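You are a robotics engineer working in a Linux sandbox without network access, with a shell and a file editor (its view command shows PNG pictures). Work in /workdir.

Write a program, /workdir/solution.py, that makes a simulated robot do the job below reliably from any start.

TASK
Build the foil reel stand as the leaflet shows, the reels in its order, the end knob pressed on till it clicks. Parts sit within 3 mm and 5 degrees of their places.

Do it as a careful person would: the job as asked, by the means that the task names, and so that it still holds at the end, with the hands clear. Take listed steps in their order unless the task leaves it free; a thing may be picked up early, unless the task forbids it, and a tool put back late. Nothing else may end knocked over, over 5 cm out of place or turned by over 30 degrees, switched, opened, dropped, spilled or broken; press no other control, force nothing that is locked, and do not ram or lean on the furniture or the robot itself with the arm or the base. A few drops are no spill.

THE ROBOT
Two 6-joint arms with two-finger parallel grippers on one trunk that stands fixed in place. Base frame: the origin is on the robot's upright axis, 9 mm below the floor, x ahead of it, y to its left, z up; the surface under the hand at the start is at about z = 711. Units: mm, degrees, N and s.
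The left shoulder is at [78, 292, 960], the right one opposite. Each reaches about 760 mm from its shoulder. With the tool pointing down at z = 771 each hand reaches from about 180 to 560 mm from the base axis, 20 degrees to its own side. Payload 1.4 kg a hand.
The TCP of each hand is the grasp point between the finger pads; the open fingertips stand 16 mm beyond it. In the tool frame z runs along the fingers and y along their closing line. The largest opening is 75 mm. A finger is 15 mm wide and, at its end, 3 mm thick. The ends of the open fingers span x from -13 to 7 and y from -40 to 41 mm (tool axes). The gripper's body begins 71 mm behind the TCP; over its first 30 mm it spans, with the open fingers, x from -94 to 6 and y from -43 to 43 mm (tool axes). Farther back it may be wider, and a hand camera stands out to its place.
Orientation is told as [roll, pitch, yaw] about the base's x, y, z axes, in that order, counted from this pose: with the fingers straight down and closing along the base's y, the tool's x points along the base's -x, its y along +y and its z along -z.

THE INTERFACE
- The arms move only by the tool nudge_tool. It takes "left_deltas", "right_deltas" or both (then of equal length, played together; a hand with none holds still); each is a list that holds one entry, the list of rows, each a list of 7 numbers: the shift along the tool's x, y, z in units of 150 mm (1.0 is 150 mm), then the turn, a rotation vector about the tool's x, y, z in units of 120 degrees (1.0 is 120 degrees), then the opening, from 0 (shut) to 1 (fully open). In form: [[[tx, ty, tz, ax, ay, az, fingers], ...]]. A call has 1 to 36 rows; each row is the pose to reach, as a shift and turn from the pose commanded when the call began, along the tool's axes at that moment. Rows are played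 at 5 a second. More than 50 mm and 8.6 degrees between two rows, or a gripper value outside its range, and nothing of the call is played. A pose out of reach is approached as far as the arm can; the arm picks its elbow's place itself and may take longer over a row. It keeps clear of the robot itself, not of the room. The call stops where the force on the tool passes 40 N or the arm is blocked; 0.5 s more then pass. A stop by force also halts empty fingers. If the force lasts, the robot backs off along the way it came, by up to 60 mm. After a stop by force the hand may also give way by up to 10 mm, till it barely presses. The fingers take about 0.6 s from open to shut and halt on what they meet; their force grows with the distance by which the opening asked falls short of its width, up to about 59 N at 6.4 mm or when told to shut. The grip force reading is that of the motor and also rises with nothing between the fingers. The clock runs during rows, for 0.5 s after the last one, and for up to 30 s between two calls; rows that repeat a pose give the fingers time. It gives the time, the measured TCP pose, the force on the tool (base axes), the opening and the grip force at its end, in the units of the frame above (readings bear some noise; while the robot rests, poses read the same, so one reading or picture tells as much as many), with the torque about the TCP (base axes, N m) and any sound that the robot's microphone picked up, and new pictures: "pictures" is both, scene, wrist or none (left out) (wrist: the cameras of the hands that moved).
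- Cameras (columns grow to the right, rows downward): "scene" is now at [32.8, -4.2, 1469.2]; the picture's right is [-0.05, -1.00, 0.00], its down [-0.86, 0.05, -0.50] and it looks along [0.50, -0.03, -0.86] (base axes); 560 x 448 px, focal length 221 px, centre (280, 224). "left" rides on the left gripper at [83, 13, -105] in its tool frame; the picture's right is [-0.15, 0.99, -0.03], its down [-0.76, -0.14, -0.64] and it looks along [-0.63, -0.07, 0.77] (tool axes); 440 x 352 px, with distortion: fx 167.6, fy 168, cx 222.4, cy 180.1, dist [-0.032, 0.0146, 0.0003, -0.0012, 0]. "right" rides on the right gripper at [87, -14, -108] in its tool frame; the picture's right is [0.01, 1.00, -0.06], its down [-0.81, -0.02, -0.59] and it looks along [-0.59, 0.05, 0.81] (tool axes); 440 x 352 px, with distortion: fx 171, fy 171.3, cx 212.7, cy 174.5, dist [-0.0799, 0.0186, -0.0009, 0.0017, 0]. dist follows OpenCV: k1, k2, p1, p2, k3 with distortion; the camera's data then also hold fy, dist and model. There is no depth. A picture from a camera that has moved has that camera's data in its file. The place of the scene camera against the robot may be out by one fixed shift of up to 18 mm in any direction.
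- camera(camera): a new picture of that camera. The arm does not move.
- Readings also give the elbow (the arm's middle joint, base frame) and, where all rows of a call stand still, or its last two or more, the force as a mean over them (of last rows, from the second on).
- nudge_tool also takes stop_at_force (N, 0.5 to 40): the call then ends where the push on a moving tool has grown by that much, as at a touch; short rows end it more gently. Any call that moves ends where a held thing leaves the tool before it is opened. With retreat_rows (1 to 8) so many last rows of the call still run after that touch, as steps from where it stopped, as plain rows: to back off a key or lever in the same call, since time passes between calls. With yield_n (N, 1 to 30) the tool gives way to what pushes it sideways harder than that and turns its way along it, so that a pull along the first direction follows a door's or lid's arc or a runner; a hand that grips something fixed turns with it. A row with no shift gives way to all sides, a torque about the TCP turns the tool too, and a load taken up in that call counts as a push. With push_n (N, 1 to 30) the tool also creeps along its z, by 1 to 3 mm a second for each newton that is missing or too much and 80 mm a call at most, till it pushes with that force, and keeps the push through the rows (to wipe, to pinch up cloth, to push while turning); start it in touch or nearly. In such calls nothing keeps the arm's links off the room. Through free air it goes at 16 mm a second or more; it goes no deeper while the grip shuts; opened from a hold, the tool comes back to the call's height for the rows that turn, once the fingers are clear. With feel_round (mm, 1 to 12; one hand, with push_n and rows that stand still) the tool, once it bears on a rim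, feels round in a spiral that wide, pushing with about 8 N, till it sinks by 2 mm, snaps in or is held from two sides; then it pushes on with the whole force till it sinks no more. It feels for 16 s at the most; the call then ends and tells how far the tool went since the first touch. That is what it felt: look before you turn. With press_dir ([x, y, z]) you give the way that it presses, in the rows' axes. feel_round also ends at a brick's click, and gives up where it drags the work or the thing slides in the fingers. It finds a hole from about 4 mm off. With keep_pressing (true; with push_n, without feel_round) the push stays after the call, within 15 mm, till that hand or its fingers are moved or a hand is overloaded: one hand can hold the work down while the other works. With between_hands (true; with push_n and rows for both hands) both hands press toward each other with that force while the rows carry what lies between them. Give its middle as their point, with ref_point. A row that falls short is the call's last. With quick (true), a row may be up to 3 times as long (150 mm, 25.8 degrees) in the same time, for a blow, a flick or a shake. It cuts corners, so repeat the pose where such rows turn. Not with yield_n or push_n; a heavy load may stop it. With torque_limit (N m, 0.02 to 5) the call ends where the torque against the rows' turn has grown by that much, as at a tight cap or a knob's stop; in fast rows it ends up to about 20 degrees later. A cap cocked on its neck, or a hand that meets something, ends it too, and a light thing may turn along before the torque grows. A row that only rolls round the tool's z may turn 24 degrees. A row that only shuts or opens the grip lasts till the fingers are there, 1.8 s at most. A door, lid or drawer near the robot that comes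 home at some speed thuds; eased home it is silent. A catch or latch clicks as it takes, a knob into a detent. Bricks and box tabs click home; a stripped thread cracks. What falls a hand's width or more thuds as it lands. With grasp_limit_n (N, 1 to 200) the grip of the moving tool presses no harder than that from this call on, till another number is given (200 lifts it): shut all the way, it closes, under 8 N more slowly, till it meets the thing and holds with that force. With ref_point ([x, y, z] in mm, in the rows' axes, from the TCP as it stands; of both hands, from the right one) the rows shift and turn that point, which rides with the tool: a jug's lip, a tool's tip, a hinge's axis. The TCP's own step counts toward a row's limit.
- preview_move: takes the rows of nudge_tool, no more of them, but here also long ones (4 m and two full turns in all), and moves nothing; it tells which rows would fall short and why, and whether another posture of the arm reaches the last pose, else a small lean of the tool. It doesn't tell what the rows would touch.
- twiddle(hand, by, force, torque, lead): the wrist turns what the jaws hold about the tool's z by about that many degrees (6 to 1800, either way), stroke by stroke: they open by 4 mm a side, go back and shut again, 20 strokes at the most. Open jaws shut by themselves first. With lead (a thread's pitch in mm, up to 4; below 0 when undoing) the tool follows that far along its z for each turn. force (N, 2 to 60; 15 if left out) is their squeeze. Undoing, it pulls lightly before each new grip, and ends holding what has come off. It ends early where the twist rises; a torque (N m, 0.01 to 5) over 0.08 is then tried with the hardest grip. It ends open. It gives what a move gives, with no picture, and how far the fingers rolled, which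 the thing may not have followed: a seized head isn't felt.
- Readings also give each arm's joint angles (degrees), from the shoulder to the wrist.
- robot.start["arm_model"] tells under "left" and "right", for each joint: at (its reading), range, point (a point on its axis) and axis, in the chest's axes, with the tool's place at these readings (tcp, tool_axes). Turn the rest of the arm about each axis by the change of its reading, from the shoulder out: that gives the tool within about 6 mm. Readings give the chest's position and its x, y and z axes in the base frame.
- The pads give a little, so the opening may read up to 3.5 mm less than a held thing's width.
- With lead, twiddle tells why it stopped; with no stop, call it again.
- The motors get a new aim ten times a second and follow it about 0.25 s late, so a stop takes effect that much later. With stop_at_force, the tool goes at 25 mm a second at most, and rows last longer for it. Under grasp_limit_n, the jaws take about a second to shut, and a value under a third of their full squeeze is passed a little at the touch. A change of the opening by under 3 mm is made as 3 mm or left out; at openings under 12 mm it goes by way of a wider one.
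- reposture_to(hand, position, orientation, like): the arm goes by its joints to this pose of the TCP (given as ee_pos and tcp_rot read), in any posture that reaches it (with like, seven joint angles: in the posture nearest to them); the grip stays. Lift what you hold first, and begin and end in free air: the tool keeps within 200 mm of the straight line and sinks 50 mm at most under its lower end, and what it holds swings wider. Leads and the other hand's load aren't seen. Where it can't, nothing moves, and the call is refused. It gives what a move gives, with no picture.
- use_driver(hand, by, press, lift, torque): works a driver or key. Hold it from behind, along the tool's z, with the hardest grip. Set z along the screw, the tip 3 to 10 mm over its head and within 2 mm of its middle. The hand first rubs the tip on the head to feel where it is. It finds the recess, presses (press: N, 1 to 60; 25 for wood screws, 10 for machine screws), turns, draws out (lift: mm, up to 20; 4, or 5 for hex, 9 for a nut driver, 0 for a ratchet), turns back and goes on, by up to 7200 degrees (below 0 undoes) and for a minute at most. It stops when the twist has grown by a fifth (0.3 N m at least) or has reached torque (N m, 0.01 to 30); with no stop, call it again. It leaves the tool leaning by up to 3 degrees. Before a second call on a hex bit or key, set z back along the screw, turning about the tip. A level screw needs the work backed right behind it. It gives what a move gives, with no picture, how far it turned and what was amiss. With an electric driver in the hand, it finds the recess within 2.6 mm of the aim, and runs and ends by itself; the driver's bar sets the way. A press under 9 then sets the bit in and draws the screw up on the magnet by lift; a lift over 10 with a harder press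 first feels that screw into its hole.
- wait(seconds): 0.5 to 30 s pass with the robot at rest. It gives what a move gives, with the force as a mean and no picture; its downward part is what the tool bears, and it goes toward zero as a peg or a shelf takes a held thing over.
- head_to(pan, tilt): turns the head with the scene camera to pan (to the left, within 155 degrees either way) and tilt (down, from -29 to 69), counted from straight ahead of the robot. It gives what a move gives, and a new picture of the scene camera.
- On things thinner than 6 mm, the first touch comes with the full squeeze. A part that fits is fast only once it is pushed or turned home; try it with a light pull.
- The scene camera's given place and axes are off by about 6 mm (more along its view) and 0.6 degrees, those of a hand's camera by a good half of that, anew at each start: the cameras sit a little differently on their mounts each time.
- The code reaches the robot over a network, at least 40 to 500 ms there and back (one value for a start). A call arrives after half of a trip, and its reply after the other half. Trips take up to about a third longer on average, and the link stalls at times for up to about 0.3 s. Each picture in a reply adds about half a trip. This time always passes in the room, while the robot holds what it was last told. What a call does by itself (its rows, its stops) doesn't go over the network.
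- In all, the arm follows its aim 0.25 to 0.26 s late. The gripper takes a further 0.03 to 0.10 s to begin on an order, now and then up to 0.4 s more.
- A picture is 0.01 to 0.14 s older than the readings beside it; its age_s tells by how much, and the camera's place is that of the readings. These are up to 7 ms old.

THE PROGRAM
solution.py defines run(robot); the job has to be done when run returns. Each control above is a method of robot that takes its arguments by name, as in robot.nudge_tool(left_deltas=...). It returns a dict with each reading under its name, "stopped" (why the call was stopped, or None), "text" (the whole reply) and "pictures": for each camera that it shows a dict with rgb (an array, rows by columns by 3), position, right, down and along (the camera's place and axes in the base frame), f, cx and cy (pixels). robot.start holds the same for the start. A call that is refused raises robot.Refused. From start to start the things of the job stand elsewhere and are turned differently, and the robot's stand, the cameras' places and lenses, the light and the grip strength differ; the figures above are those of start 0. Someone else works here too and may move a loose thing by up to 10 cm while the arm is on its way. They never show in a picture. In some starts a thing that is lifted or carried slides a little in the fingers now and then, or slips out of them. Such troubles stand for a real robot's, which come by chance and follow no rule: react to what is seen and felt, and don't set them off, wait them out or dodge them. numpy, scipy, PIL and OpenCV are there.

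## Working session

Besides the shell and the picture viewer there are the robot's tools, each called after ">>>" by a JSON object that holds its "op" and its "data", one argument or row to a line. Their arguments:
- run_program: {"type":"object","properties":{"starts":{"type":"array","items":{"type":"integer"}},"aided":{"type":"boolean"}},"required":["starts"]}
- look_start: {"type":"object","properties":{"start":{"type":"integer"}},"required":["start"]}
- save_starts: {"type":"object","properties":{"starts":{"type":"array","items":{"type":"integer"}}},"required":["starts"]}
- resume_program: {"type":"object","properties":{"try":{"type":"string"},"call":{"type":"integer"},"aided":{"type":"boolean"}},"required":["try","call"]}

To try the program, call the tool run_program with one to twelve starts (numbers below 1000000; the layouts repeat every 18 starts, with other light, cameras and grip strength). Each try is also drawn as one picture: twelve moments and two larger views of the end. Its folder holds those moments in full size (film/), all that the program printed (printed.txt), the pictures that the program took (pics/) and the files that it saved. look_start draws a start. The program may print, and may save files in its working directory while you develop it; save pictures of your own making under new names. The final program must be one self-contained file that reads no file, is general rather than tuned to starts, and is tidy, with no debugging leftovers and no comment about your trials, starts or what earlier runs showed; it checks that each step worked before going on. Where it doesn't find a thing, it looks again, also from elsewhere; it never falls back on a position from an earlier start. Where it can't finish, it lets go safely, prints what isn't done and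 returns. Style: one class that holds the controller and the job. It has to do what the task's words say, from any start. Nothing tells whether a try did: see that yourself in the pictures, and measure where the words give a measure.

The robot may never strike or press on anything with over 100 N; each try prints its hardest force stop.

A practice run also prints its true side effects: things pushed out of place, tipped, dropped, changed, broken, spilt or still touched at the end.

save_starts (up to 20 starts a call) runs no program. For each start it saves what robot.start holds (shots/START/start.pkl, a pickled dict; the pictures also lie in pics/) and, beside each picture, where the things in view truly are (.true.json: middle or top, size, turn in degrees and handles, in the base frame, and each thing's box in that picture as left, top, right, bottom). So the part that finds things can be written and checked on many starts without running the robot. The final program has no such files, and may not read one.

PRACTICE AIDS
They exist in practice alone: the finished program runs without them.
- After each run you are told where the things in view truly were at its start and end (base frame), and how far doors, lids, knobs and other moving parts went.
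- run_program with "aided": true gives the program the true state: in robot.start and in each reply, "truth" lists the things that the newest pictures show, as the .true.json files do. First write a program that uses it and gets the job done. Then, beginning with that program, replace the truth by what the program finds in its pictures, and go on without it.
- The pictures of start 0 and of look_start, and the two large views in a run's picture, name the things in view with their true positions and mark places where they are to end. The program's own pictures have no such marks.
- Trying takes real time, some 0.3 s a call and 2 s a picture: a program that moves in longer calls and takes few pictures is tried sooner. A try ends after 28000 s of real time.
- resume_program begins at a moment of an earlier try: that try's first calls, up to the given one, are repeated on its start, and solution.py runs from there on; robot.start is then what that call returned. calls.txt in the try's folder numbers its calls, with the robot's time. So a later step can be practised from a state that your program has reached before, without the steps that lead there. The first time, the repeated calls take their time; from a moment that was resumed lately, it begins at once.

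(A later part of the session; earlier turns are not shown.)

```bash
cd /workdir && cat src/dots.py src/parts.py
```

```text
# The spots of the table cloth serve as landmarks. The table's top is the plane z = 0.
def find_spots(view, reach):
    """Rays to the cloth's spots in a picture, out to this distance from the camera's foot."""
    step = 1.5
    foot = view.pose[:2, 3]
    low, high = np.maximum(foot - reach, (50, -750)), np.minimum(foot + reach, (900, 650))
    rgb, seen, _ = from_above(view, low, high, step)
    grey = np.log(blur(rgb.mean(2), 1.0) + 8)
    dark = blur(grey, 7 / step) - blur(grey, 3.6 / step)
    whole = cv2.erode(seen.astype(np.uint8), np.ones((19, 19)), borderValue=0) > 0
    i, j = np.nonzero((dark == cv2.dilate(dark, np.ones((9, 9)))) & (dark > 0.025) & whole)
    if len(i) == 0:
        return np.zeros((0, 3))
    slope = np.stack([dark[i + 1, j] - dark[i - 1, j], dark[i, j + 1] - dark[i, j - 1]], 1) / 2
    mixed = (dark[i + 1, j + 1] + dark[i - 1, j - 1] - dark[i + 1, j - 1] - dark[i - 1, j + 1]) / 4
    bend = np.stack([dark[i + 1, j] + dark[i - 1, j] - 2 * dark[i, j] - 1e-7, mixed,
                     mixed, dark[i, j + 1] + dark[i, j - 1] - 2 * dark[i, j] - 1e-7], 1).reshape(-1, 2, 2)
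    peaks = np.c_[i, j] - np.clip(np.linalg.solve(bend, slope[..., None])[..., 0], -1, 1)
    angles = np.arange(16) * np.pi / 8
    around = peaks[:, None, ::-1] + 12.5 / step * np.c_[np.cos(angles), np.sin(angles)]
    ring = sample(grey, around) - sample(grey, peaks[:, ::-1])[:, None]
    contrast = np.median(ring, 1)
    colour = sample(blur(rgb, 1.5), around)
    tint = (np.ptp(colour, axis=2) / (colour.mean(2) + 10)).max(1)
    good = (contrast > 0.12) & (contrast < 0.9) & (ring.min(1) > 0.45 * contrast) & (ring.max(1) < 1.6 * contrast) & (tint < 0.3)
    local = carry(inverse(view.pose), np.c_[low + peaks[good] * step, np.zeros(good.sum())])
    distance = norm(local, axis=1)
    coarse = local[:, 2] * distance / view.pose[2, 3] / view.focal[0]
    return (local / local[:, 2:])[coarse < 6.0]


def spot_errors(view, camera, spots, marks):
    """Weighted misfit of marks against spots, with its slopes by the camera's pose and by the marks."""
    arm = np.c_[marks, np.zeros(len(marks))] - camera[:3, 3]
    local = arm @ camera[:3, :3]
    depth = np.maximum(local[:, 2:], 10.0)
    by_point = (np.eye(3) - (local / depth)[:, :, None] * Z)[:, :2] @ camera[:3, :3].T / depth[..., None]
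    by_mark = by_point[..., :2]
    spread = (0.08 / view.focal[0]) ** 2 * np.eye(2) + 0.15 ** 2 * by_mark @ by_mark.transpose(0, 2, 1)
    weight = inverse(np.linalg.cholesky(spread))
    error = weight @ (local / depth - spots)[:, :2, None]
    return error[..., 0], weight @ np.concatenate([-by_point, np.radians(by_point @ skew(arm))], 2), weight @ by_mark


def fit_camera(view, camera, spots, marks, guess, tolerance, rounds=2):
    """The camera pose that lays these spots on their marks, tied loosely to a guess."""
    tie = 1 / np.array([15, 15, 15, 5, 5, 5.0]) ** 2
    for _ in range(rounds):
        error, slope, _ = spot_errors(view, camera, spots, marks)
        trust = 1 / (1 + (error ** 2).sum(1) / tolerance ** 2) / max(1, tolerance / 2) ** 2
        firmness = np.einsum('n,nij,nik->jk', trust, slope, slope) + np.diag(tie)
        pull = np.einsum('n,nij,ni->j', trust, slope, error) - tie * change_to(camera, guess)
        camera = moved(camera, -np.linalg.solve(firmness, pull))
    return camera, firmness


def match_spots(view, marks, search):
    """The best match of a view's spots with the marks that lies within search mm, or None."""
    if len(view.spots) < 8:
        return None
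    tree, guess = cKDTree(marks), view.pose
    hits = on_level(guess, view.spots)[:, :2]
    company = (norm(hits[:, None] - hits, axis=2) < 60) @ (tree.query(hits)[0] < 16).astype(float)
    merit = company - norm(hits - guess[:2, 3], axis=1) / 25
    best = None
    for _ in range(4):
        seed = np.argmax(merit)
        apart = norm(hits - hits[seed], axis=1)
        merit[apart < 45] -= 100
        for mark in tree.query_ball_point(hits[seed], search):
            camera = moved(guess, np.r_[marks[mark] - hits[seed], np.zeros(4)])
            for radius, gate, tolerance in ((35, 9, 16), (60, 8, 12), (95, 7, 8), (150, 6, 5), (240, 5, 3), (900, 4, 2), (900, 3, 2)):
                gap, nearest = tree.query(on_level(camera, view.spots)[:, :2])
                use = (gap < gate) & (apart < radius)
                camera, firmness = fit_camera(view, camera, view.spots[use], marks[nearest[use]], guess, tolerance)
            misfit = norm(spot_errors(view, camera, view.spots, marks[nearest])[0], axis=1)
            good = misfit < 4
            score = np.exp(-misfit ** 2 / 12).sum() - 0.2 * ((gap < 12) & ~good).sum()
            if best is None or score > best.score:
                best = SimpleNamespace(score=score, pose=camera, firmness=firmness, share=good.sum() / max(1, (gap < 12).sum()),
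                                       spots=np.nonzero(misfit < 6)[0], marks=nearest[misfit < 6])
        if best is not None and best.share > 0.75 and best.score > 14:
            break
    return best


# How an arm truly stands differs from its readings. The errors, six numbers each: joint offsets,
# sag for each N m, play, the arm's mount, the camera's mount, and what is left near the present posture.
ERROR_MEAN = np.r_[np.zeros(6), 0.04, 0.04, 0.04, 0.58, 0.58, 0.5, 0.19, 0.07, 0.03, 0.11, 0.14, 0.1,
                   0, 0, 0, 0, -0.6, 0, np.zeros(12)]
ERROR_SPREAD = np.r_[1.5, 0.5, 0.7, 2.2, 2.2, 2.5, 0.01, 0.02, 0.05, 0.12, 0.2, 0.01, np.full(6, 0.025),
                     1.5, 1.5, 1.5, 0.25, 0.6, 0.25, 2.2, 2.2, 2.2, 0.22, 0.22, 0.22, 0.06, 0.05, 0.05, 0.1, 0.1, 0.1]
VIEW_SPREAD = np.array([0.25, 0.25, 0.25, 0.05, 0.05, 0.05])


def joint_load(arm, q):
    """The torque (N m) that the arm's own weight and its burden put on each joint."""
    points, axes, tool = chain(arm.hand, q)
    masses = ((1, points[..., 1:3, :].mean(-2), 1.5), (2, points[..., 2:4, :].mean(-2), 1.0), (3, points[..., 4, :], 0.45),
              (5, points[..., 5, :] + tool[..., :3, 2] * 60, 0.9))
    return arm.load - sum(0.00981 * mass * np.cross(axes, at[..., None, :] - points)[..., 2] * (np.arange(6) <= last) for last, at, mass in masses)


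def bend(arm, q, errors):
    """How far the true joint angles lie from the readings q."""
    return errors[:6] + errors[6:12] * joint_load(arm, q) - errors[12:18] * arm.slack + errors[30:]


def mount(hand, errors):
    """Takes poses from the frame of an arm's readings to that of the table."""
    shoulder = pose((60, 300 * SIDE[hand], SHOULDER_Z))
    return moved(shoulder, errors[18:24]) @ inverse(shoulder)


def true_poses(arm, errors):
    """Tool and camera poses over the table for an arm's readings, and the camera's slope by the errors."""
    q, foot = arm.q + bend(arm, arm.q, errors), mount(arm.hand, errors)
    tool = foot @ forward(arm.hand, q)
    camera = tool @ moved(arm.eye, errors[24:30])
    by_joint = lever(camera[:3, 3] - tool[:3, 3]) @ jacobian(arm.hand, q)
    slope = np.hstack([by_joint, by_joint * joint_load(arm, arm.q), -by_joint * arm.slack,
                       lever(camera[:3, 3] - carry(foot, chain(arm.hand, q)[0][0])), np.kron(np.eye(2), tool[:3, :3]), by_joint])
    return tool, camera, slope


def survey_fit(scene, views, marks, table):
    """Fits the marks, the cameras' poses and both arms' errors to a scene view and some hand views."""
    views = [scene] + views
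    first = {'left': 0, 'right': 36}
    errors = np.tile(ERROR_MEAN, 2)
    errors[[20, 56]] = -table
    expected, spread = errors.copy(), np.diag(np.tile(ERROR_SPREAD, 2) ** 2)
    spread[np.ix_([20, 56], [20, 56])] += 20.0 ** 2
    given = moved(scene.given, np.r_[0, 0, -table, 0, 0, 0])
    count = 72 + 6 * len(views)
    for _ in range(6):
        firmness, pull = np.eye(count + marks.size) * 1e-6, np.zeros(count + marks.size)
        firmness[:72, :72] = inverse(spread)
        pull[:72] = firmness[:72, :72] @ (errors - expected)
        for k, view in enumerate(views):
            own = 72 + 6 * k + np.arange(6)
            error, by_pose, by_mark = spot_errors(view, view.pose, view.spots[view.match.spots], marks[view.match.marks])
            trust, slope = 1 / (1 + (error ** 2).sum(1) / 4), np.concatenate([by_pose, by_mark], 2)
            index = np.c_[np.tile(own, (len(error), 1)), count + 2 * view.match.marks[:, None] + [0, 1]]
            np.add.at(firmness, (index[:, :, None], index[:, None]), np.einsum('n,nij,nik->njk', trust, slope, slope))
            np.add.at(pull, index, np.einsum('n,nij,ni->nj', trust, slope, error))
            if view is scene:
                index, slope, error = own, np.eye(6), change_to(given, view.pose)
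                weight = np.diag(1 / np.array([12, 12, 20, 0.5, 0.5, 0.5]) ** 2)
            else:
                arm = first[view.state.hand] + np.arange(36)
                _, camera, by_error = true_poses(view.state, errors[arm])
                index, slope, error = np.r_[own, arm[:30]], np.c_[np.eye(6), -by_error[:, :30]], change_to(camera, view.pose)
                local = by_error[:, 30:] * ERROR_SPREAD[30:]
                weight = inverse(local @ local.T + np.diag(VIEW_SPREAD ** 2))
            firmness[np.ix_(index, index)] += slope.T @ weight @ slope
            pull[index] += slope.T @ weight @ error
        step = -np.linalg.solve(firmness, pull)
        errors, marks = errors + step[:72], marks + step[count:].reshape(-1, 2)
        for k, view in enumerate(views):
            view.pose = moved(view.pose, step[72 + 6 * k:78 + 6 * k])
    doubt = inverse(firmness[:count, :count])
    return marks, {hand: (errors[k:k + 36], doubt[k:k + 36, k:k + 36]) for hand, k in first.items()}


def read_joints(hand, reply):
    """The best estimate of the joint angles from a reply's angles and tool pose."""
    q = np.delete(np.array(reply[hand + '_joint angles'], float), 2)
    weight = 1 / np.array([0.1, 0.1, 0.1, 0.06, 0.06, 0.06])
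    slope = jacobian(hand, q) * weight[:, None]
    error = weight * change_to(forward(hand, q), read_pose(hand, reply))
    return q + np.linalg.solve(slope.T @ slope + np.eye(6) / 0.05 ** 2, slope.T @ error)


def read_pose(hand, reply):
    return pose(reply[hand + '_ee_pos'], tool_axes(*reply[hand + '_tcp_rot']))


# Models of the parts at full size; a start's parts are these times one scale. In the stand's frame
# x runs from the knob to the spindle's head, z is up, and the green edge lies at -y.
BASE_A, BASE_B, BASE_TOP, STRIPE, STRIPE_LOW = 105.0, 55.0, 20.0, 49.0, 12.0
RAIL_TOP, RAIL_IN, RAIL_OUT, RAIL_END = 30.0, 14.5, 21.5, 64.0
POCKET_X, POCKET_A, POCKET_B = 73.5, 8.8, 20.8
CHEEK_A, CHEEK_B, TENON, CHEEK_TOP, PEG_TOP, PEG_R, HOLE_Z, HOLE_R = 8.0, 28.0, 16.0, 78.0, 96.0, 4.0, 36.5, 6.8
REEL_R, REEL_HALF, CORE_R, BORE_R = 28.0, 15.0, 11.3, 7.5
SHAFT, SHAFT_R, HEAD, HEAD_R, CONE = 180.0, 6.0, 24.0, 13.0, 8.0
KNOB_HALF, KNOB_R, SOCKET_R = 11.0, 13.0, 6.3
BAR_A, BAR_B, BAR_C, EYE_R = 92.0, 13.0, 9.0, 5.0
SHEET = pose((0, 0, 6), turn(X * 60))
COLOURS = {
    'cloth': (185, 185, 185), 'brown': (112, 82, 62), 'pocket': (42, 30, 20), 'green': (72, 136, 65), 'wood': (198, 176, 126),
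    'hole': (80, 65, 42), 'yellow': (215, 196, 130), 'red': (110, 14, 28), 'copper': (130, 58, 18), 'dark': (54, 27, 15),
    'silver': (140, 141, 141), 'core': (130, 98, 66), 'blue': (50, 80, 144), 'socket': (18, 35, 70), 'black': (45, 46, 46),
    'steel': (161, 162, 162), 'hand': (65, 65, 66), 'paper': (222, 222, 205), 'ink': (72, 50, 36)}
MATERIALS = list(COLOURS)
REELS = ('red', 'copper', 'dark', 'silver')


def solid(material, corners, lines=(), rings=(), tube=None, painted=False):
    """A convex body with the edges that show on it; a painted one only colours a surface."""
    corners = np.array(corners, float)
    planes = np.unique(ConvexHull(corners).equations.round(6), axis=0)
    return SimpleNamespace(material=MATERIALS.index(material), corners=corners, planes=planes, lines=list(lines), rings=list(rings),
                           tube=tube, painted=painted, middle=corners.mean(0),
                           radius=norm(corners - corners.mean(0), axis=1).max())


def box(material, xs, ys, zs, painted=False, plain=False):
    corners = np.array([[x, y, z] for x in xs for y in ys for z in zs], float)
    pairs = [(a, b) for a in range(8) for b in range(a) if a ^ b in (1, 2, 4) and not (painted and (a & b & 1) == 0)]
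    return solid(material, corners, [] if plain else [(corners[a], corners[b]) for a, b in pairs], painted=painted)


def circle(centre, axis, radius, count):
    first = unit(np.cross(axis, Y))
    angles = np.arange(count)[:, None] * 2 * np.pi / count
    return centre + radius * (np.cos(angles) * first + np.sin(angles) * np.cross(axis, first))


def rod(material, start, end, radius, end_radius=None, painted=False, rims=(0, 1)):
    ends, radii = np.array([start, end], float), (radius, end_radius or radius)
    axis = unit(ends[1] - ends[0])
    corners = np.vstack([circle(at, axis, r, 32 if radius > 20 else 20) for at, r in zip(ends, radii)])
    return solid(material, corners, rings=[(ends[k], axis, radii[k]) for k in rims], tube=None if painted else (ends, radii), painted=painted)


def bore(material, half, radius, middle=(0, 0, 0), axis=X):
    return rod(material, middle - half * axis, middle + half * axis, radius, painted=True)


def shape_of(kind):
    if kind == 'base':
        shape = [box('brown', (-105, 105), (-BASE_B, BASE_B), (0, BASE_TOP)),
                 box('green', (-104.9, 104.9), (-BASE_B - 0.05, -STRIPE), (STRIPE_LOW, BASE_TOP + 0.05), True, True)]
        shape[1].lines = [(np.array([-104, -STRIPE, BASE_TOP]), np.array([104, -STRIPE, BASE_TOP]))]
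        for s in (-1, 1):
            shape += [box('brown', (-RAIL_END, RAIL_END), (s * RAIL_IN, s * RAIL_OUT), (BASE_TOP, RAIL_TOP)),
                      box('pocket', (s * POCKET_X - POCKET_A, s * POCKET_X + POCKET_A), (-POCKET_B, POCKET_B), (19, BASE_TOP + 0.05), True)]
        return shape
    if kind == 'cheek':
        return [box('wood', (-CHEEK_A, CHEEK_A), (-CHEEK_B, CHEEK_B), (0, CHEEK_TOP)),
                box('wood', (-CHEEK_A, CHEEK_A), (-20, 20), (-TENON, 0)),
                rod('wood', Z * CHEEK_TOP, Z * (PEG_TOP - 3), PEG_R, rims=()),
                rod('wood', Z * (PEG_TOP - 3), Z * PEG_TOP, PEG_R, 2.0, rims=(1,)), bore('hole', CHEEK_A + 0.05, HOLE_R, Z * HOLE_Z)]
    if kind in REELS:
        return [rod(kind, -X * REEL_HALF, X * REEL_HALF, REEL_R), bore('core', REEL_HALF + 0.05, CORE_R), bore('pocket', REEL_HALF + 0.1, BORE_R)]
    if kind == 'spindle':
        return [rod('steel', -X * (SHAFT - CONE), X * 0, SHAFT_R, rims=(1,)), rod('black', X * 0, X * HEAD, HEAD_R),
                rod('steel', -X * (SHAFT - CONE), -X * SHAFT, SHAFT_R, 2.4, rims=(1,))]
    if kind == 'knob':
        return [rod('blue', -X * KNOB_HALF, X * KNOB_HALF, KNOB_R), rod('socket', X * 0, X * (KNOB_HALF + 0.05), SOCKET_R, painted=True, rims=(1,))]
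    if kind == 'bar':
        return [box('yellow', (-BAR_A, BAR_A), (-BAR_B, BAR_B), (-BAR_C, BAR_C))] + [bore('hole', BAR_C + 0.05, EYE_R, X * s * POCKET_X, Z) for s in (-1, 1)]
    if kind == 'leaflet':
        flat = [box('paper', (-215, 215), (0, 308), (-2, 0)), box('ink', (108, 200), (42, 90), (-1, 0.05), True)]
        return [solid(MATERIALS[body.material], carry(SHEET, body.corners), carry(SHEET, body.lines), painted=body.painted) for body in flat]
    if kind == 'trunk':
        return [box('hand', (-70, 165), (-415, 415), (845, 895))]
    if kind == 'cheek rack':
        return [box('black', (-60, 60), (-35, 35), (0, 20))]
    if kind == 'reel rack':
        return [box('black', (-134, 134), (-26, 26), (0, 4))] + [box('black', (-134, 134), (s * 18, s * 26), (4, 12.5)) for s in (-1, 1)]
    if kind == 'knob rack':
        return [box('black', (-16, 16), (-16.5, 16.5), (0, 3))] + [box('black', (-16, 16), (s * 9.5, s * 16.5), (3, 8.5)) for s in (-1, 1)]
    return [box('black', (-197, 12), (-16, 16), (0, 4))] + [
        box('black', (x - 6, x + 6), (s * 6.5, s * 16), (4, 21)) for x in (-117, -33) for s in (-1, 1)]


def finger_shape(gap, side):
    """One finger in the tool's frame: its pointed end, its middle and its root."""
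    def corners(*rows):
        return np.array([[x, side * (gap / 2 + y), z] for z, near, far, thick in rows for x in (near, far) for y in (0, thick)])

    tip, pad, neck, root, heel = (16, 5, -3, 3.2), (-13, 8, -26, 6.5), (-40, 10, -49, 15.5), (-55, 12, -92, 23), (-68, 12, -92, 23)
    return [solid('hand', corners(tip, pad)), solid('hand', corners(pad, neck)), solid('hand', corners(neck, root, heel))]


def hand_shape(gap):
    return finger_shape(gap, 1) + finger_shape(gap, -1) + [
        box('hand', (-94, 3), (-43, 43), (-95, -71), plain=True), box('hand', (-45, 11), (-gap / 2 - 22, 38 - gap / 2), (-76, -63), plain=True),
        solid('hand', rod('hand', (-44, 0, -95), (-44, 0, -200), 31).corners)]


def thing(kind, frame, scale=1.0):
    return SimpleNamespace(kind=kind, pose=frame, scale=scale, shape=shape_of(kind))


def placed(item):
    """The matrix that takes a model's points to the table's frame."""
    return item.pose @ np.diag([item.scale] * 3 + [1.0])


def cast(items, origin, directions):
    """For each unit ray: the distance to the first surface, its material, and the number of its thing."""
    distance = origin[2] / np.maximum(-directions[:, 2], 1e-6)
    material, owner = np.zeros(len(directions), int), np.full(len(directions), -1)
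    for number, item in enumerate(items):
        start, along = carry(inverse(item.pose), origin) / item.scale, directions @ item.pose[:3, :3]
        for body in item.shape:
            offset = body.middle - start
            near = np.nonzero(offset @ offset - (along @ offset) ** 2 < body.radius ** 2)[0]
            if len(near) == 0:
                continue
            rate = along[near] @ body.planes[:, :3].T
            reach = -item.scale * (body.planes[:, :3] @ start + body.planes[:, 3]) / np.where(rate == 0, 1e-12, rate)
            enter, leave = np.where(rate < 0, reach, -np.inf).max(1), np.where(rate >= 0, reach, np.inf).min(1)
            hit = (enter < leave) & (enter > 0) & (enter < distance[near])
            distance[near[hit]], material[near[hit]], owner[near[hit]] = enter[hit], body.material, number
    return distance, material, owner


def edge_points(item, eye, spacing):
    """Points on a thing's edges and outlines as seen from eye, with the edges' directions."""
    eye = carry(inverse(item.pose), eye) / item.scale
    points, tangents = [], []
    for body in item.shape:
        lines = list(body.lines)
        if body.tube:
            ends, radii = body.tube
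            axis = unit(ends[1] - ends[0])
            across = np.cross(axis, eye - ends[0])
            away = norm(across)
            cosine = (radii[0] + (radii[1] - radii[0]) * ((eye - ends[0]) @ axis) / norm(ends[1] - ends[0])) / max(away, 1e-6)
            if abs(cosine) < 0.95:
                outward = [cosine * np.cross(across, axis) / away + s * np.sqrt(1 - cosine ** 2) * across / away for s in (-1, 1)]
                lines += [(ends[0] + radii[0] * out, ends[1] + radii[1] * out) for out in outward]
        for start, end in lines:
            count = max(1, int(norm(end - start) / spacing))
            points.append(start + (np.arange(count)[:, None] + 0.5) / count * (end - start))
            tangents.append(np.tile(unit(end - start), (count, 1)))
        for centre, axis, radius in body.rings:
            points.append(circle(centre, axis, radius, max(8, int(8 * radius / spacing))))
            tangents.append(np.cross(axis, points[-1] - centre) / radius)
    return carry(placed(item), np.vstack(points)), np.vstack(tangents) @ item.pose[:3, :3].T
```

```bash
cd /workdir && cat src/fit.py src/find.py src/leaf.py
```

```text
# Fitting models to pictures by their edges. Brightness counts less than hue, as the cloth is spotted in grey.
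OPPONENT = np.array([[0.2, 0.2, 0.2], [0.8, -0.8, 0], [0.45, 0.45, -0.9]], np.float32)
PALETTE = np.array(list(COLOURS.values()), float)
STEP = 0.5


def balance(view):
    """Evens out a picture's light and colour cast by the cloth between its spots."""
    white = np.percentile(view.rgb, 85, axis=(0, 1)) + 1
    if len(view.spots) > 5:
        between = on_level(view.pose, view.spots)[:, None] + circle(np.zeros(3), Z, 12.5, 9)
        colours = np.median(sample(view.rgb, project(view, between)), 1) + 1
        unclipped = colours[colours.max(1) <= max(245, np.percentile(colours.max(1), 20))]
        nearness = 1 / (1 + (norm(pixel_grid(view, 8)[:, :, None] - pixels_of(view, view.spots), axis=3) / 30) ** 2) ** 2
        light = cv2.resize(nearness @ colours.mean(1) / nearness.sum(2), view.rgb.shape[1::-1])
        white = np.median(unclipped / unclipped.mean(1, keepdims=True), 0) * light[..., None]
    view.even = view.rgb * (185 / white).astype(np.float32)
    view.opponent, view.likeness = blur(view.even @ OPPONENT.T, 0.6), {}


def edge_probes(view, items, others, reach):
    """Visible edge points of some things, and how much each offset across the edge looks like it."""
    eye = view.pose[:3, 3]
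    found = [edge_points(item, eye, max(2.0, 2.2 * norm(item.pose[:3, 3] - eye) / view.focal[0])) for item in items]
    points, tangents = (np.vstack(column) for column in zip(*found))
    pixels = project(view, points)
    along = project(view, points + 0.1 * tangents) - pixels
    size = norm(along, axis=1) * 10 * norm(points - eye, axis=1) / view.focal[0]
    keep = in_picture(view, pixels, 3) & (size > 0.1) & (points[:, 2] > -1)
    if keep.sum() < 4:
        return None
    points, pixels, along, size = points[keep], pixels[keep], unit(along[keep]), size[keep]
    normals = along[:, ::-1] * [1, -1]
    beside = pixels + np.array([-0.35, 0.35, -1.8, 1.8, -4, 4])[:, None, None] * normals
    distance, material, _ = (a.reshape(6, -1) for a in cast(items + others, eye, unit(rays(view, beside)) @ view.pose[:3, :3].T))
    colours = (PALETTE @ OPPONENT.T)[material]
    jump = colours[1] - colours[0]
    keep = distance[:2].min(0) > norm(points - eye, axis=1) * 0.97
    keep &= (material[0] == material[2]) & (material[1] == material[3]) & (material[0] != material[1])
    if items[0].kind != 'hand':
        keep &= (material != MATERIALS.index('hand'))[:4].all(0) | (material[:2] == MATERIALS.index('hand')).any(0)
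    if keep.sum() < 4:
        return None
    points, pixels, along, normals, jump, size, material = (a[keep] for a in (points, pixels, along, normals, jump, size, material.T))
    offsets = np.arange(-reach - 1, reach + 1.01, STEP)
    line = pixels[:, None] + offsets[:, None] * normals[:, None]
    profile = sum(sample(view.opponent, line + shift * along[:, None]) for shift in (-0.9, 0, 0.9)) / 3
    slope = profile[:, 2:] - profile[:, :-2]
    # Where hue differs, light and shade may turn the step in brightness either way.
    hued = norm(jump[:, 1:], axis=1) > 25
    vague = ~hued & (norm(jump, axis=1) < 35)
    signed = np.einsum('nkc,nc->nk', slope, unit(jump * np.where(hued[:, None], [0.3, 1, 1], 1)))
    response = np.where(vague[:, None], norm(slope, axis=2), np.maximum(signed, 0))
    strength = response / (response + np.maximum(0.07 * norm(jump, axis=1, keepdims=True), 4))
    peak = np.zeros(response.shape, bool)
    peak[:, 1:-1] = (response[:, 1:-1] > response[:, :-2]) & (response[:, 1:-1] >= response[:, 2:]) & (strength[:, 1:-1] > 0.3)
    before, after = np.roll(response, 1, 1), np.roll(response, -1, 1)
    at = offsets[1:-1] + STEP * np.clip((after - before) / (2 * np.maximum(2 * response - before - after, 1e-6)), -1, 1)
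    by_point = np.stack([((project(view, points + 0.1 * axis) - pixels) * normals).sum(1) * 10 for axis in (X, Y, Z)], 1)
    return dict(points=points, by_point=by_point, strength=strength, merit=strength * peak, at=at, pixels=pixels, normals=normals,
                weight=np.minimum(size, 1) * np.where(vague, 0.3, 1))


def best_guess(slope, probes, spread):
    """The change of pose, drawn from this spread, that puts the most edges where the pictures have them."""
    draws = np.random.default_rng(0).standard_normal((400, len(spread)))
    strength, middle, mean = probes['strength'], probes['strength'].shape[1] // 2, np.zeros(len(spread))
    for width in (3.0, 2.0, 1.0, 0.6):
        smooth = np.pad(cv2.GaussianBlur(strength ** 2, (15, 1), width), ((0, 0), (1, 1)))
        tries = np.vstack([mean, mean + draws @ np.linalg.cholesky(spread).T])
        column = np.clip(np.rint(slope @ tries.T / STEP).astype(int) + middle + 1, 0, smooth.shape[1] - 1)
        best = tries[np.argsort(-probes['weight'] @ np.take_along_axis(smooth, column, 1))[:16]]
        mean, spread = best[0], np.cov(best.T) + 0.05 * spread
    return mean


def fit_things(views, items, others, spread, scale_spread=1e-3):
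    """Moves some things, as one body, onto their edges in the views.

    spread is the covariance of the first thing's shift and turn. Gives the share of the edge points
    that are borne out, their number, and the covariance that is left.
    """
    prior = np.diag(np.r_[np.full(6, 1e-6), scale_spread ** 2])
    prior[:6, :6] += spread
    total, result = np.zeros(7), SimpleNamespace(share=0.0, count=0, spread=spread, change=np.zeros(6))
    for reach, width in ((14, 1.0), (6, 0.15), (3, 0), (3, 0)):
        found = [p for p in (edge_probes(view, items, others + view.hands, reach) for view in views) if p]
        if not found:
            break
        probes = {key: np.concatenate([p[key] for p in found]) for key in found[0]}
        origin, by_point, rows = items[0].pose[:3, 3].copy(), probes['by_point'], np.arange(len(probes['at']))
        slope = np.c_[by_point, np.radians(np.cross(probes['points'] - origin, by_point)),
                      ((probes['points'] - origin * [1, 1, 0]) * by_point).sum(1) / 100]
        change = best_guess(slope, probes, prior * width) if width else np.zeros(7)
        for gate in (1.5, 1.0, 0.7, 0.5):
            apart = probes['at'] - (slope @ change)[:, None]
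            merit = probes['merit'] ** 2 / (1 + (apart / gate / 1.5) ** 2) ** 2
            pick = merit.argmax(1)
            weight = probes['weight'] * merit[rows, pick] / 0.45 ** 2
            firmness = slope.T @ (slope * weight[:, None]) + inverse(prior)
            change = np.linalg.solve(firmness, slope.T @ (weight * probes['at'][rows, pick]) - np.linalg.solve(prior, total))
        total += change
        motion = moved(pose(origin), change[:6]) @ pose(-origin)
        for item in items:
            item.pose = motion @ moved(item.pose, np.r_[(item.pose[:3, 3] - origin * [1, 1, 0]) * change[6] / 100, 0, 0, 0])
            item.scale *= 1 + change[6] / 100
        borne = (np.abs(apart[rows, pick]) < 0.9) & (probes['merit'][rows, pick] > 0.4)
        result = SimpleNamespace(share=np.average(borne, weights=probes['weight']), count=probes['weight'].sum(),
                                 spread=inverse(firmness)[:6, :6], change=total[:6], probes=probes, apart=apart[rows, pick], borne=borne)
    return result


def spread_of(*deviations, axes=None):
    """A pose's covariance from six deviations along these axes."""
    basis = np.kron(np.eye(2), np.eye(3) if axes is None else axes[:3, :3])
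    return basis @ np.diag(np.square(deviations)) @ basis.T



# Finding things: the colours of all views are laid on level planes and matched with a thing's footprint.
# A footprint lists patches: materials, height, middle, half size and weight.
LOG_OPPONENT = np.array([[0.333, 0.333, 0.333], [0.707, -0.707, 0], [0.408, 0.408, -0.816]], np.float32)
CELL = 3.0
GRID = np.stack(np.meshgrid(np.arange(100, 1060, CELL), np.arange(-760, 680, CELL), indexing='ij'), -1)
RACK_SLOTS = (-93, -31, 31, 93)


def stands_out(materials, height, half, middle=(0, 0), weight=1.0):
    return [(materials, height, middle, half, weight), (materials, height, middle, np.add(half, 20), -0.8 * weight)]


def printed(material, places, weight):
    return [(material, z, (x, y), (8, 4), weight) for x, y, z in carry(SHEET, np.c_[places, np.zeros(len(places))])]


FOOTPRINTS = {
    'base': stands_out('brown', 15, (98, 50)) + [('green', 17, (0, -51), (95, 4), 0.5)],
    'bar': stands_out('yellow', 12, (87, 11)),
    'knob': stands_out('blue', 17, (10, 10)),
    'cheek rack': stands_out('black', 8, (56, 32), weight=0.4) + [
        patch for x in (-34, 34) for z in (40, 85) for patch in stands_out('wood', z, (6, 24), (x, 0), 0.2)],
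    'reel rack': stands_out('black', 5, (128, 24), weight=0.8) + [('red copper dark', 35, (x, 0), (12, 22), 0.2) for x in RACK_SLOTS],
    'spindle rack': stands_out('black', 3, (100, 15), (-90, 0), 2.0) + [('black', 22, (12, 0), (10, 10), 0.3), ('steel', 22, (-88, 0), (80, 4), 0.15)],
    'leaflet': printed('blue', [(-169, 62), (-118, 128)], 0.2) + printed('ink', [(-154, 195), (30, 50), (154, 83), (154, 50)], 0.1) + printed(
        'paper', [(-160, 160), (154, 160), (50, 115), (154, 115), (50, 20), (154, 20)], 0.05)}


def likeness(view, material):
    """How well each pixel's colour suits a material, from 0 to 1."""
    if material not in view.likeness:
        wanted = LOG_OPPONENT @ np.log(np.array(COLOURS[material]) + 15.0)
        hue, tint = unit(wanted[1:]), norm(wanted[1:])
        scales = np.array([0.25 + 0.3 * tint, 0.05 + 0.22 * tint, 0.03 + 0.1 * tint])
        axes = np.array([[1, 0, 0], [0, hue[0], hue[1]], [0, -hue[1], hue[0]]]) / scales[:, None]
        apart = (((np.log(view.even + 15) @ LOG_OPPONENT.T - wanted) @ axes.T) ** 2).sum(2)
        view.likeness[material] = (1 / (1 + (apart / 7) ** 3)).astype(np.float32)
    return view.likeness[material]


def unhidden(view, items):
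    """The pixels in which none of these things shows."""
    pixels = pixel_grid(view, 4)
    owner = cast(items, view.pose[:3, 3], unit(rays(view, pixels)) @ view.pose[:3, :3].T)[2].reshape(pixels.shape[:2])
    return cv2.resize((owner < 0).astype(np.float32), None, fx=4, fy=4)


def search(views, footprint, known, allowed, count=1):
    """The best places on the table for a footprint, with their scores, leaving out what known things hide."""
    masks = [unhidden(view, known + view.hands) for view in views]
    levels = {}
    for materials, height in {patch[:2] for patch in footprint}:
        total, weights = 0, 0.5
        for view, mask in zip(views, masks):
            pixels = project(view, np.dstack([GRID, np.full(GRID.shape[:2], height)]))
            weight = sample(mask, pixels) * in_picture(view, pixels) * (1 if view.state else 3)
            total = total + weight * sample(np.max([likeness(view, name) for name in materials.split()], 0), pixels)
            weights = weights + weight
        levels[materials, height] = np.square(total / weights).astype(np.float32)
    reach = CELL * (1 + max(norm(np.abs(middle) + half) for _, _, middle, half, _ in footprint) // CELL)
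    around = np.stack(np.meshgrid(*[np.arange(-reach, reach + 1, CELL)] * 2, indexing='ij'), -1)
    yaws, scores = np.arange(0, 360, 5 if reach > 60 else 90), []
    for yaw in yaws:
        local, kernels = around @ turn(Z * yaw)[:2, :2], dict.fromkeys(levels, 0)
        for materials, height, middle, half, weight in footprint:
            inside = np.clip((half - np.abs(local - middle)) / CELL + 0.5, 0, 1).prod(2)
            kernels[materials, height] += weight * inside / inside.sum()
        scores.append(allowed * sum(cv2.filter2D(levels[key], -1, kernel, borderType=cv2.BORDER_CONSTANT) for key, kernel in kernels.items()))
    scores, found = np.array(scores), []
    for _ in range(count):
        k, i, j = np.unravel_index(scores.argmax(), scores.shape)
        found.append((scores[k, i, j], pose(np.r_[GRID[i, j], 0], turn(Z * yaws[k]))))
        scores[np.cos(np.radians(yaws - yaws[k])) > 0.8, max(i - 8, 0):i + 9, max(j - 8, 0):j + 9] = 0
    return found


def table_depth(marks):
    """How far each cell of the grid lies inside the part of the table whose spots were seen."""
    inner = marks[[len(near) > 3 for near in cKDTree(marks).query_ball_point(marks, 36)]]
    sides = ConvexHull(inner).equations
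    return -(GRID @ sides[:, :2].T + sides[:, 2]).max(2)


def colour_score(views, material, points):
    """How well the colour at each of these points suits a material, over all views."""
    pixels = [project(view, points) for view in views]
    seen = np.array([in_picture(view, at) for view, at in zip(views, pixels)])
    return (seen * [sample(likeness(view, material), at) for view, at in zip(views, pixels)]).sum(0) / (seen.sum(0) + 0.1)


def socket_score(views, frame):
    """How much darker than its rim the middle of a knob's face is, beyond what shade explains."""
    points, score = carry(frame, np.vstack([X * KNOB_HALF, circle(X * KNOB_HALF, X, 9.5, 8)])), 0.0
    for view in views:
        pixels, facing = project(view, points), unit(view.pose[:3, 3] - points[0]) @ frame[:3, 0]
        if facing > 0.25 and in_picture(view, pixels).all() and sample(likeness(view, 'blue'), pixels[1:]).mean() > 0.4:
            light = sample(view.even, pixels).mean(1) + 5
            score += facing * (0.85 - light[0] / np.median(light[1:]))
    return score


def group_of(kind, frame, scale, views):
    """The things, by name, that a footprint at this place stands for."""
    members = {kind: (kind, 0, 0)}
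    if kind == 'bar':
        members = {'bar': ('bar', 0, BAR_C * scale)}
    if kind == 'knob':
        members = {'knob': ('knob', 0, 17.3 * scale), 'knob rack': ('knob rack', 0, 0)}
    if kind == 'cheek rack':
        members.update({f'cheek {k + 1}': ('cheek', x * scale, 4 + TENON * scale) for k, x in enumerate((-35, 35))})
    if kind == 'spindle rack':
        members['spindle'] = ('spindle', 0, 21.2 * scale)
    if kind == 'reel rack':
        points = carry(frame, list(product(RACK_SLOTS, (-15, 0, 15), (35, 45, 55))))
        scores = np.array([colour_score(views, name, points).reshape(4, -1).mean(1) for name in REELS])
        slots = max(permutations(range(4)), key=lambda order: scores[range(4), order].sum())
        members.update({name: (name, RACK_SLOTS[slot], 34.6 * scale) for name, slot in zip(REELS, slots)})
    return {name: thing(sort, frame @ pose((x, 0, z)), scale) for name, (sort, x, z) in members.items()}


def find_group(views, kind, known, allowed, scale):
    """The things of this kind that the views bear out best, or an empty dict."""
    best, found = 0.0, {}
    places = search(views, FOOTPRINTS[kind], known, allowed, 3 if kind.endswith('rack') else 1)
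    for (score, frame), yaw in product(places, range(0, 180, 30) if kind == 'knob' else [0]):
        group = group_of(kind, frame @ turned(Z, yaw), scale, views)
        items = list(group.values())
        fit_things(views, items, known, spread_of(7, 7, 0, 0, 0, 12 if kind == 'knob' else 3), 3 if kind in ('base', 'leaflet') else 1e-3)
        parts = [item for item in items if not item.kind.endswith('rack')]
        fits = [fit_things(views, [item], known + [other for other in items if other is not item],
                           spread_of(1.5, 1.5, 0.5 * (len(items) > 1), 0, 0, 1.5)) for item in parts]
        borne = score * sum(fit.share ** 2 * fit.count for fit in fits)
        if score > 0.15 and min(fit.share for fit in fits) > 0.5 and borne > best:
            best, found = borne, group
    if 'knob' in found:
        found['knob'].pose = max(found['knob'].pose @ turned(Z, [0, 180]), key=lambda frame: socket_score(views, frame))
    return found


def read_order(views, leaflet, others):
    """The reels' order in the leaflet's third and seventh picture, and how clearly it beats the next."""
    inks = np.array([(0.55, 0.19, 0.22), (0.71, 0.35, 0.22), (0.36, 0.24, 0.19), (0.8, 0.77, 0.77)])
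    misfit = np.zeros((4, 4))
    for height in (215.0, 79.0):
        places = [(31.5 + 12.2 * k, height - 2.8 * k, 0.5) for k in range(4)] + [(80, height + 28, 0.5)]
        points = carry(placed(leaflet) @ SHEET, places)
        for view in views:
            eye, pixels = view.pose[:3, 3], project(view, points)
            pitch = norm(pixels[1] - pixels[0])
            free = cv2.erode(unhidden(view, others + view.hands), np.ones((9, 9)))
            if in_picture(view, pixels, 2).all() and (sample(free, pixels) > 0.9).all() and (eye - points[0]) @ leaflet.pose[:3, 1] < 0:
                colours = sample(blur(view.rgb, max(0.3, pitch / 8)), pixels)
                misfit += min(pitch / 8, 1) ** 2 * np.minimum(norm(((colours[:4] / (colours[4] + 1))[:, None] - inks) @ OPPONENT.T, axis=2), 0.3)
    ranked = sorted((misfit[range(4), order].sum(), order) for order in permutations(range(4)))
    return [REELS[k] for k in ranked[0][1]], (ranked[1][0] - ranked[0][0]) / (ranked[0][0] + 0.3)cat: src/leaf.py: No such file or directory
```

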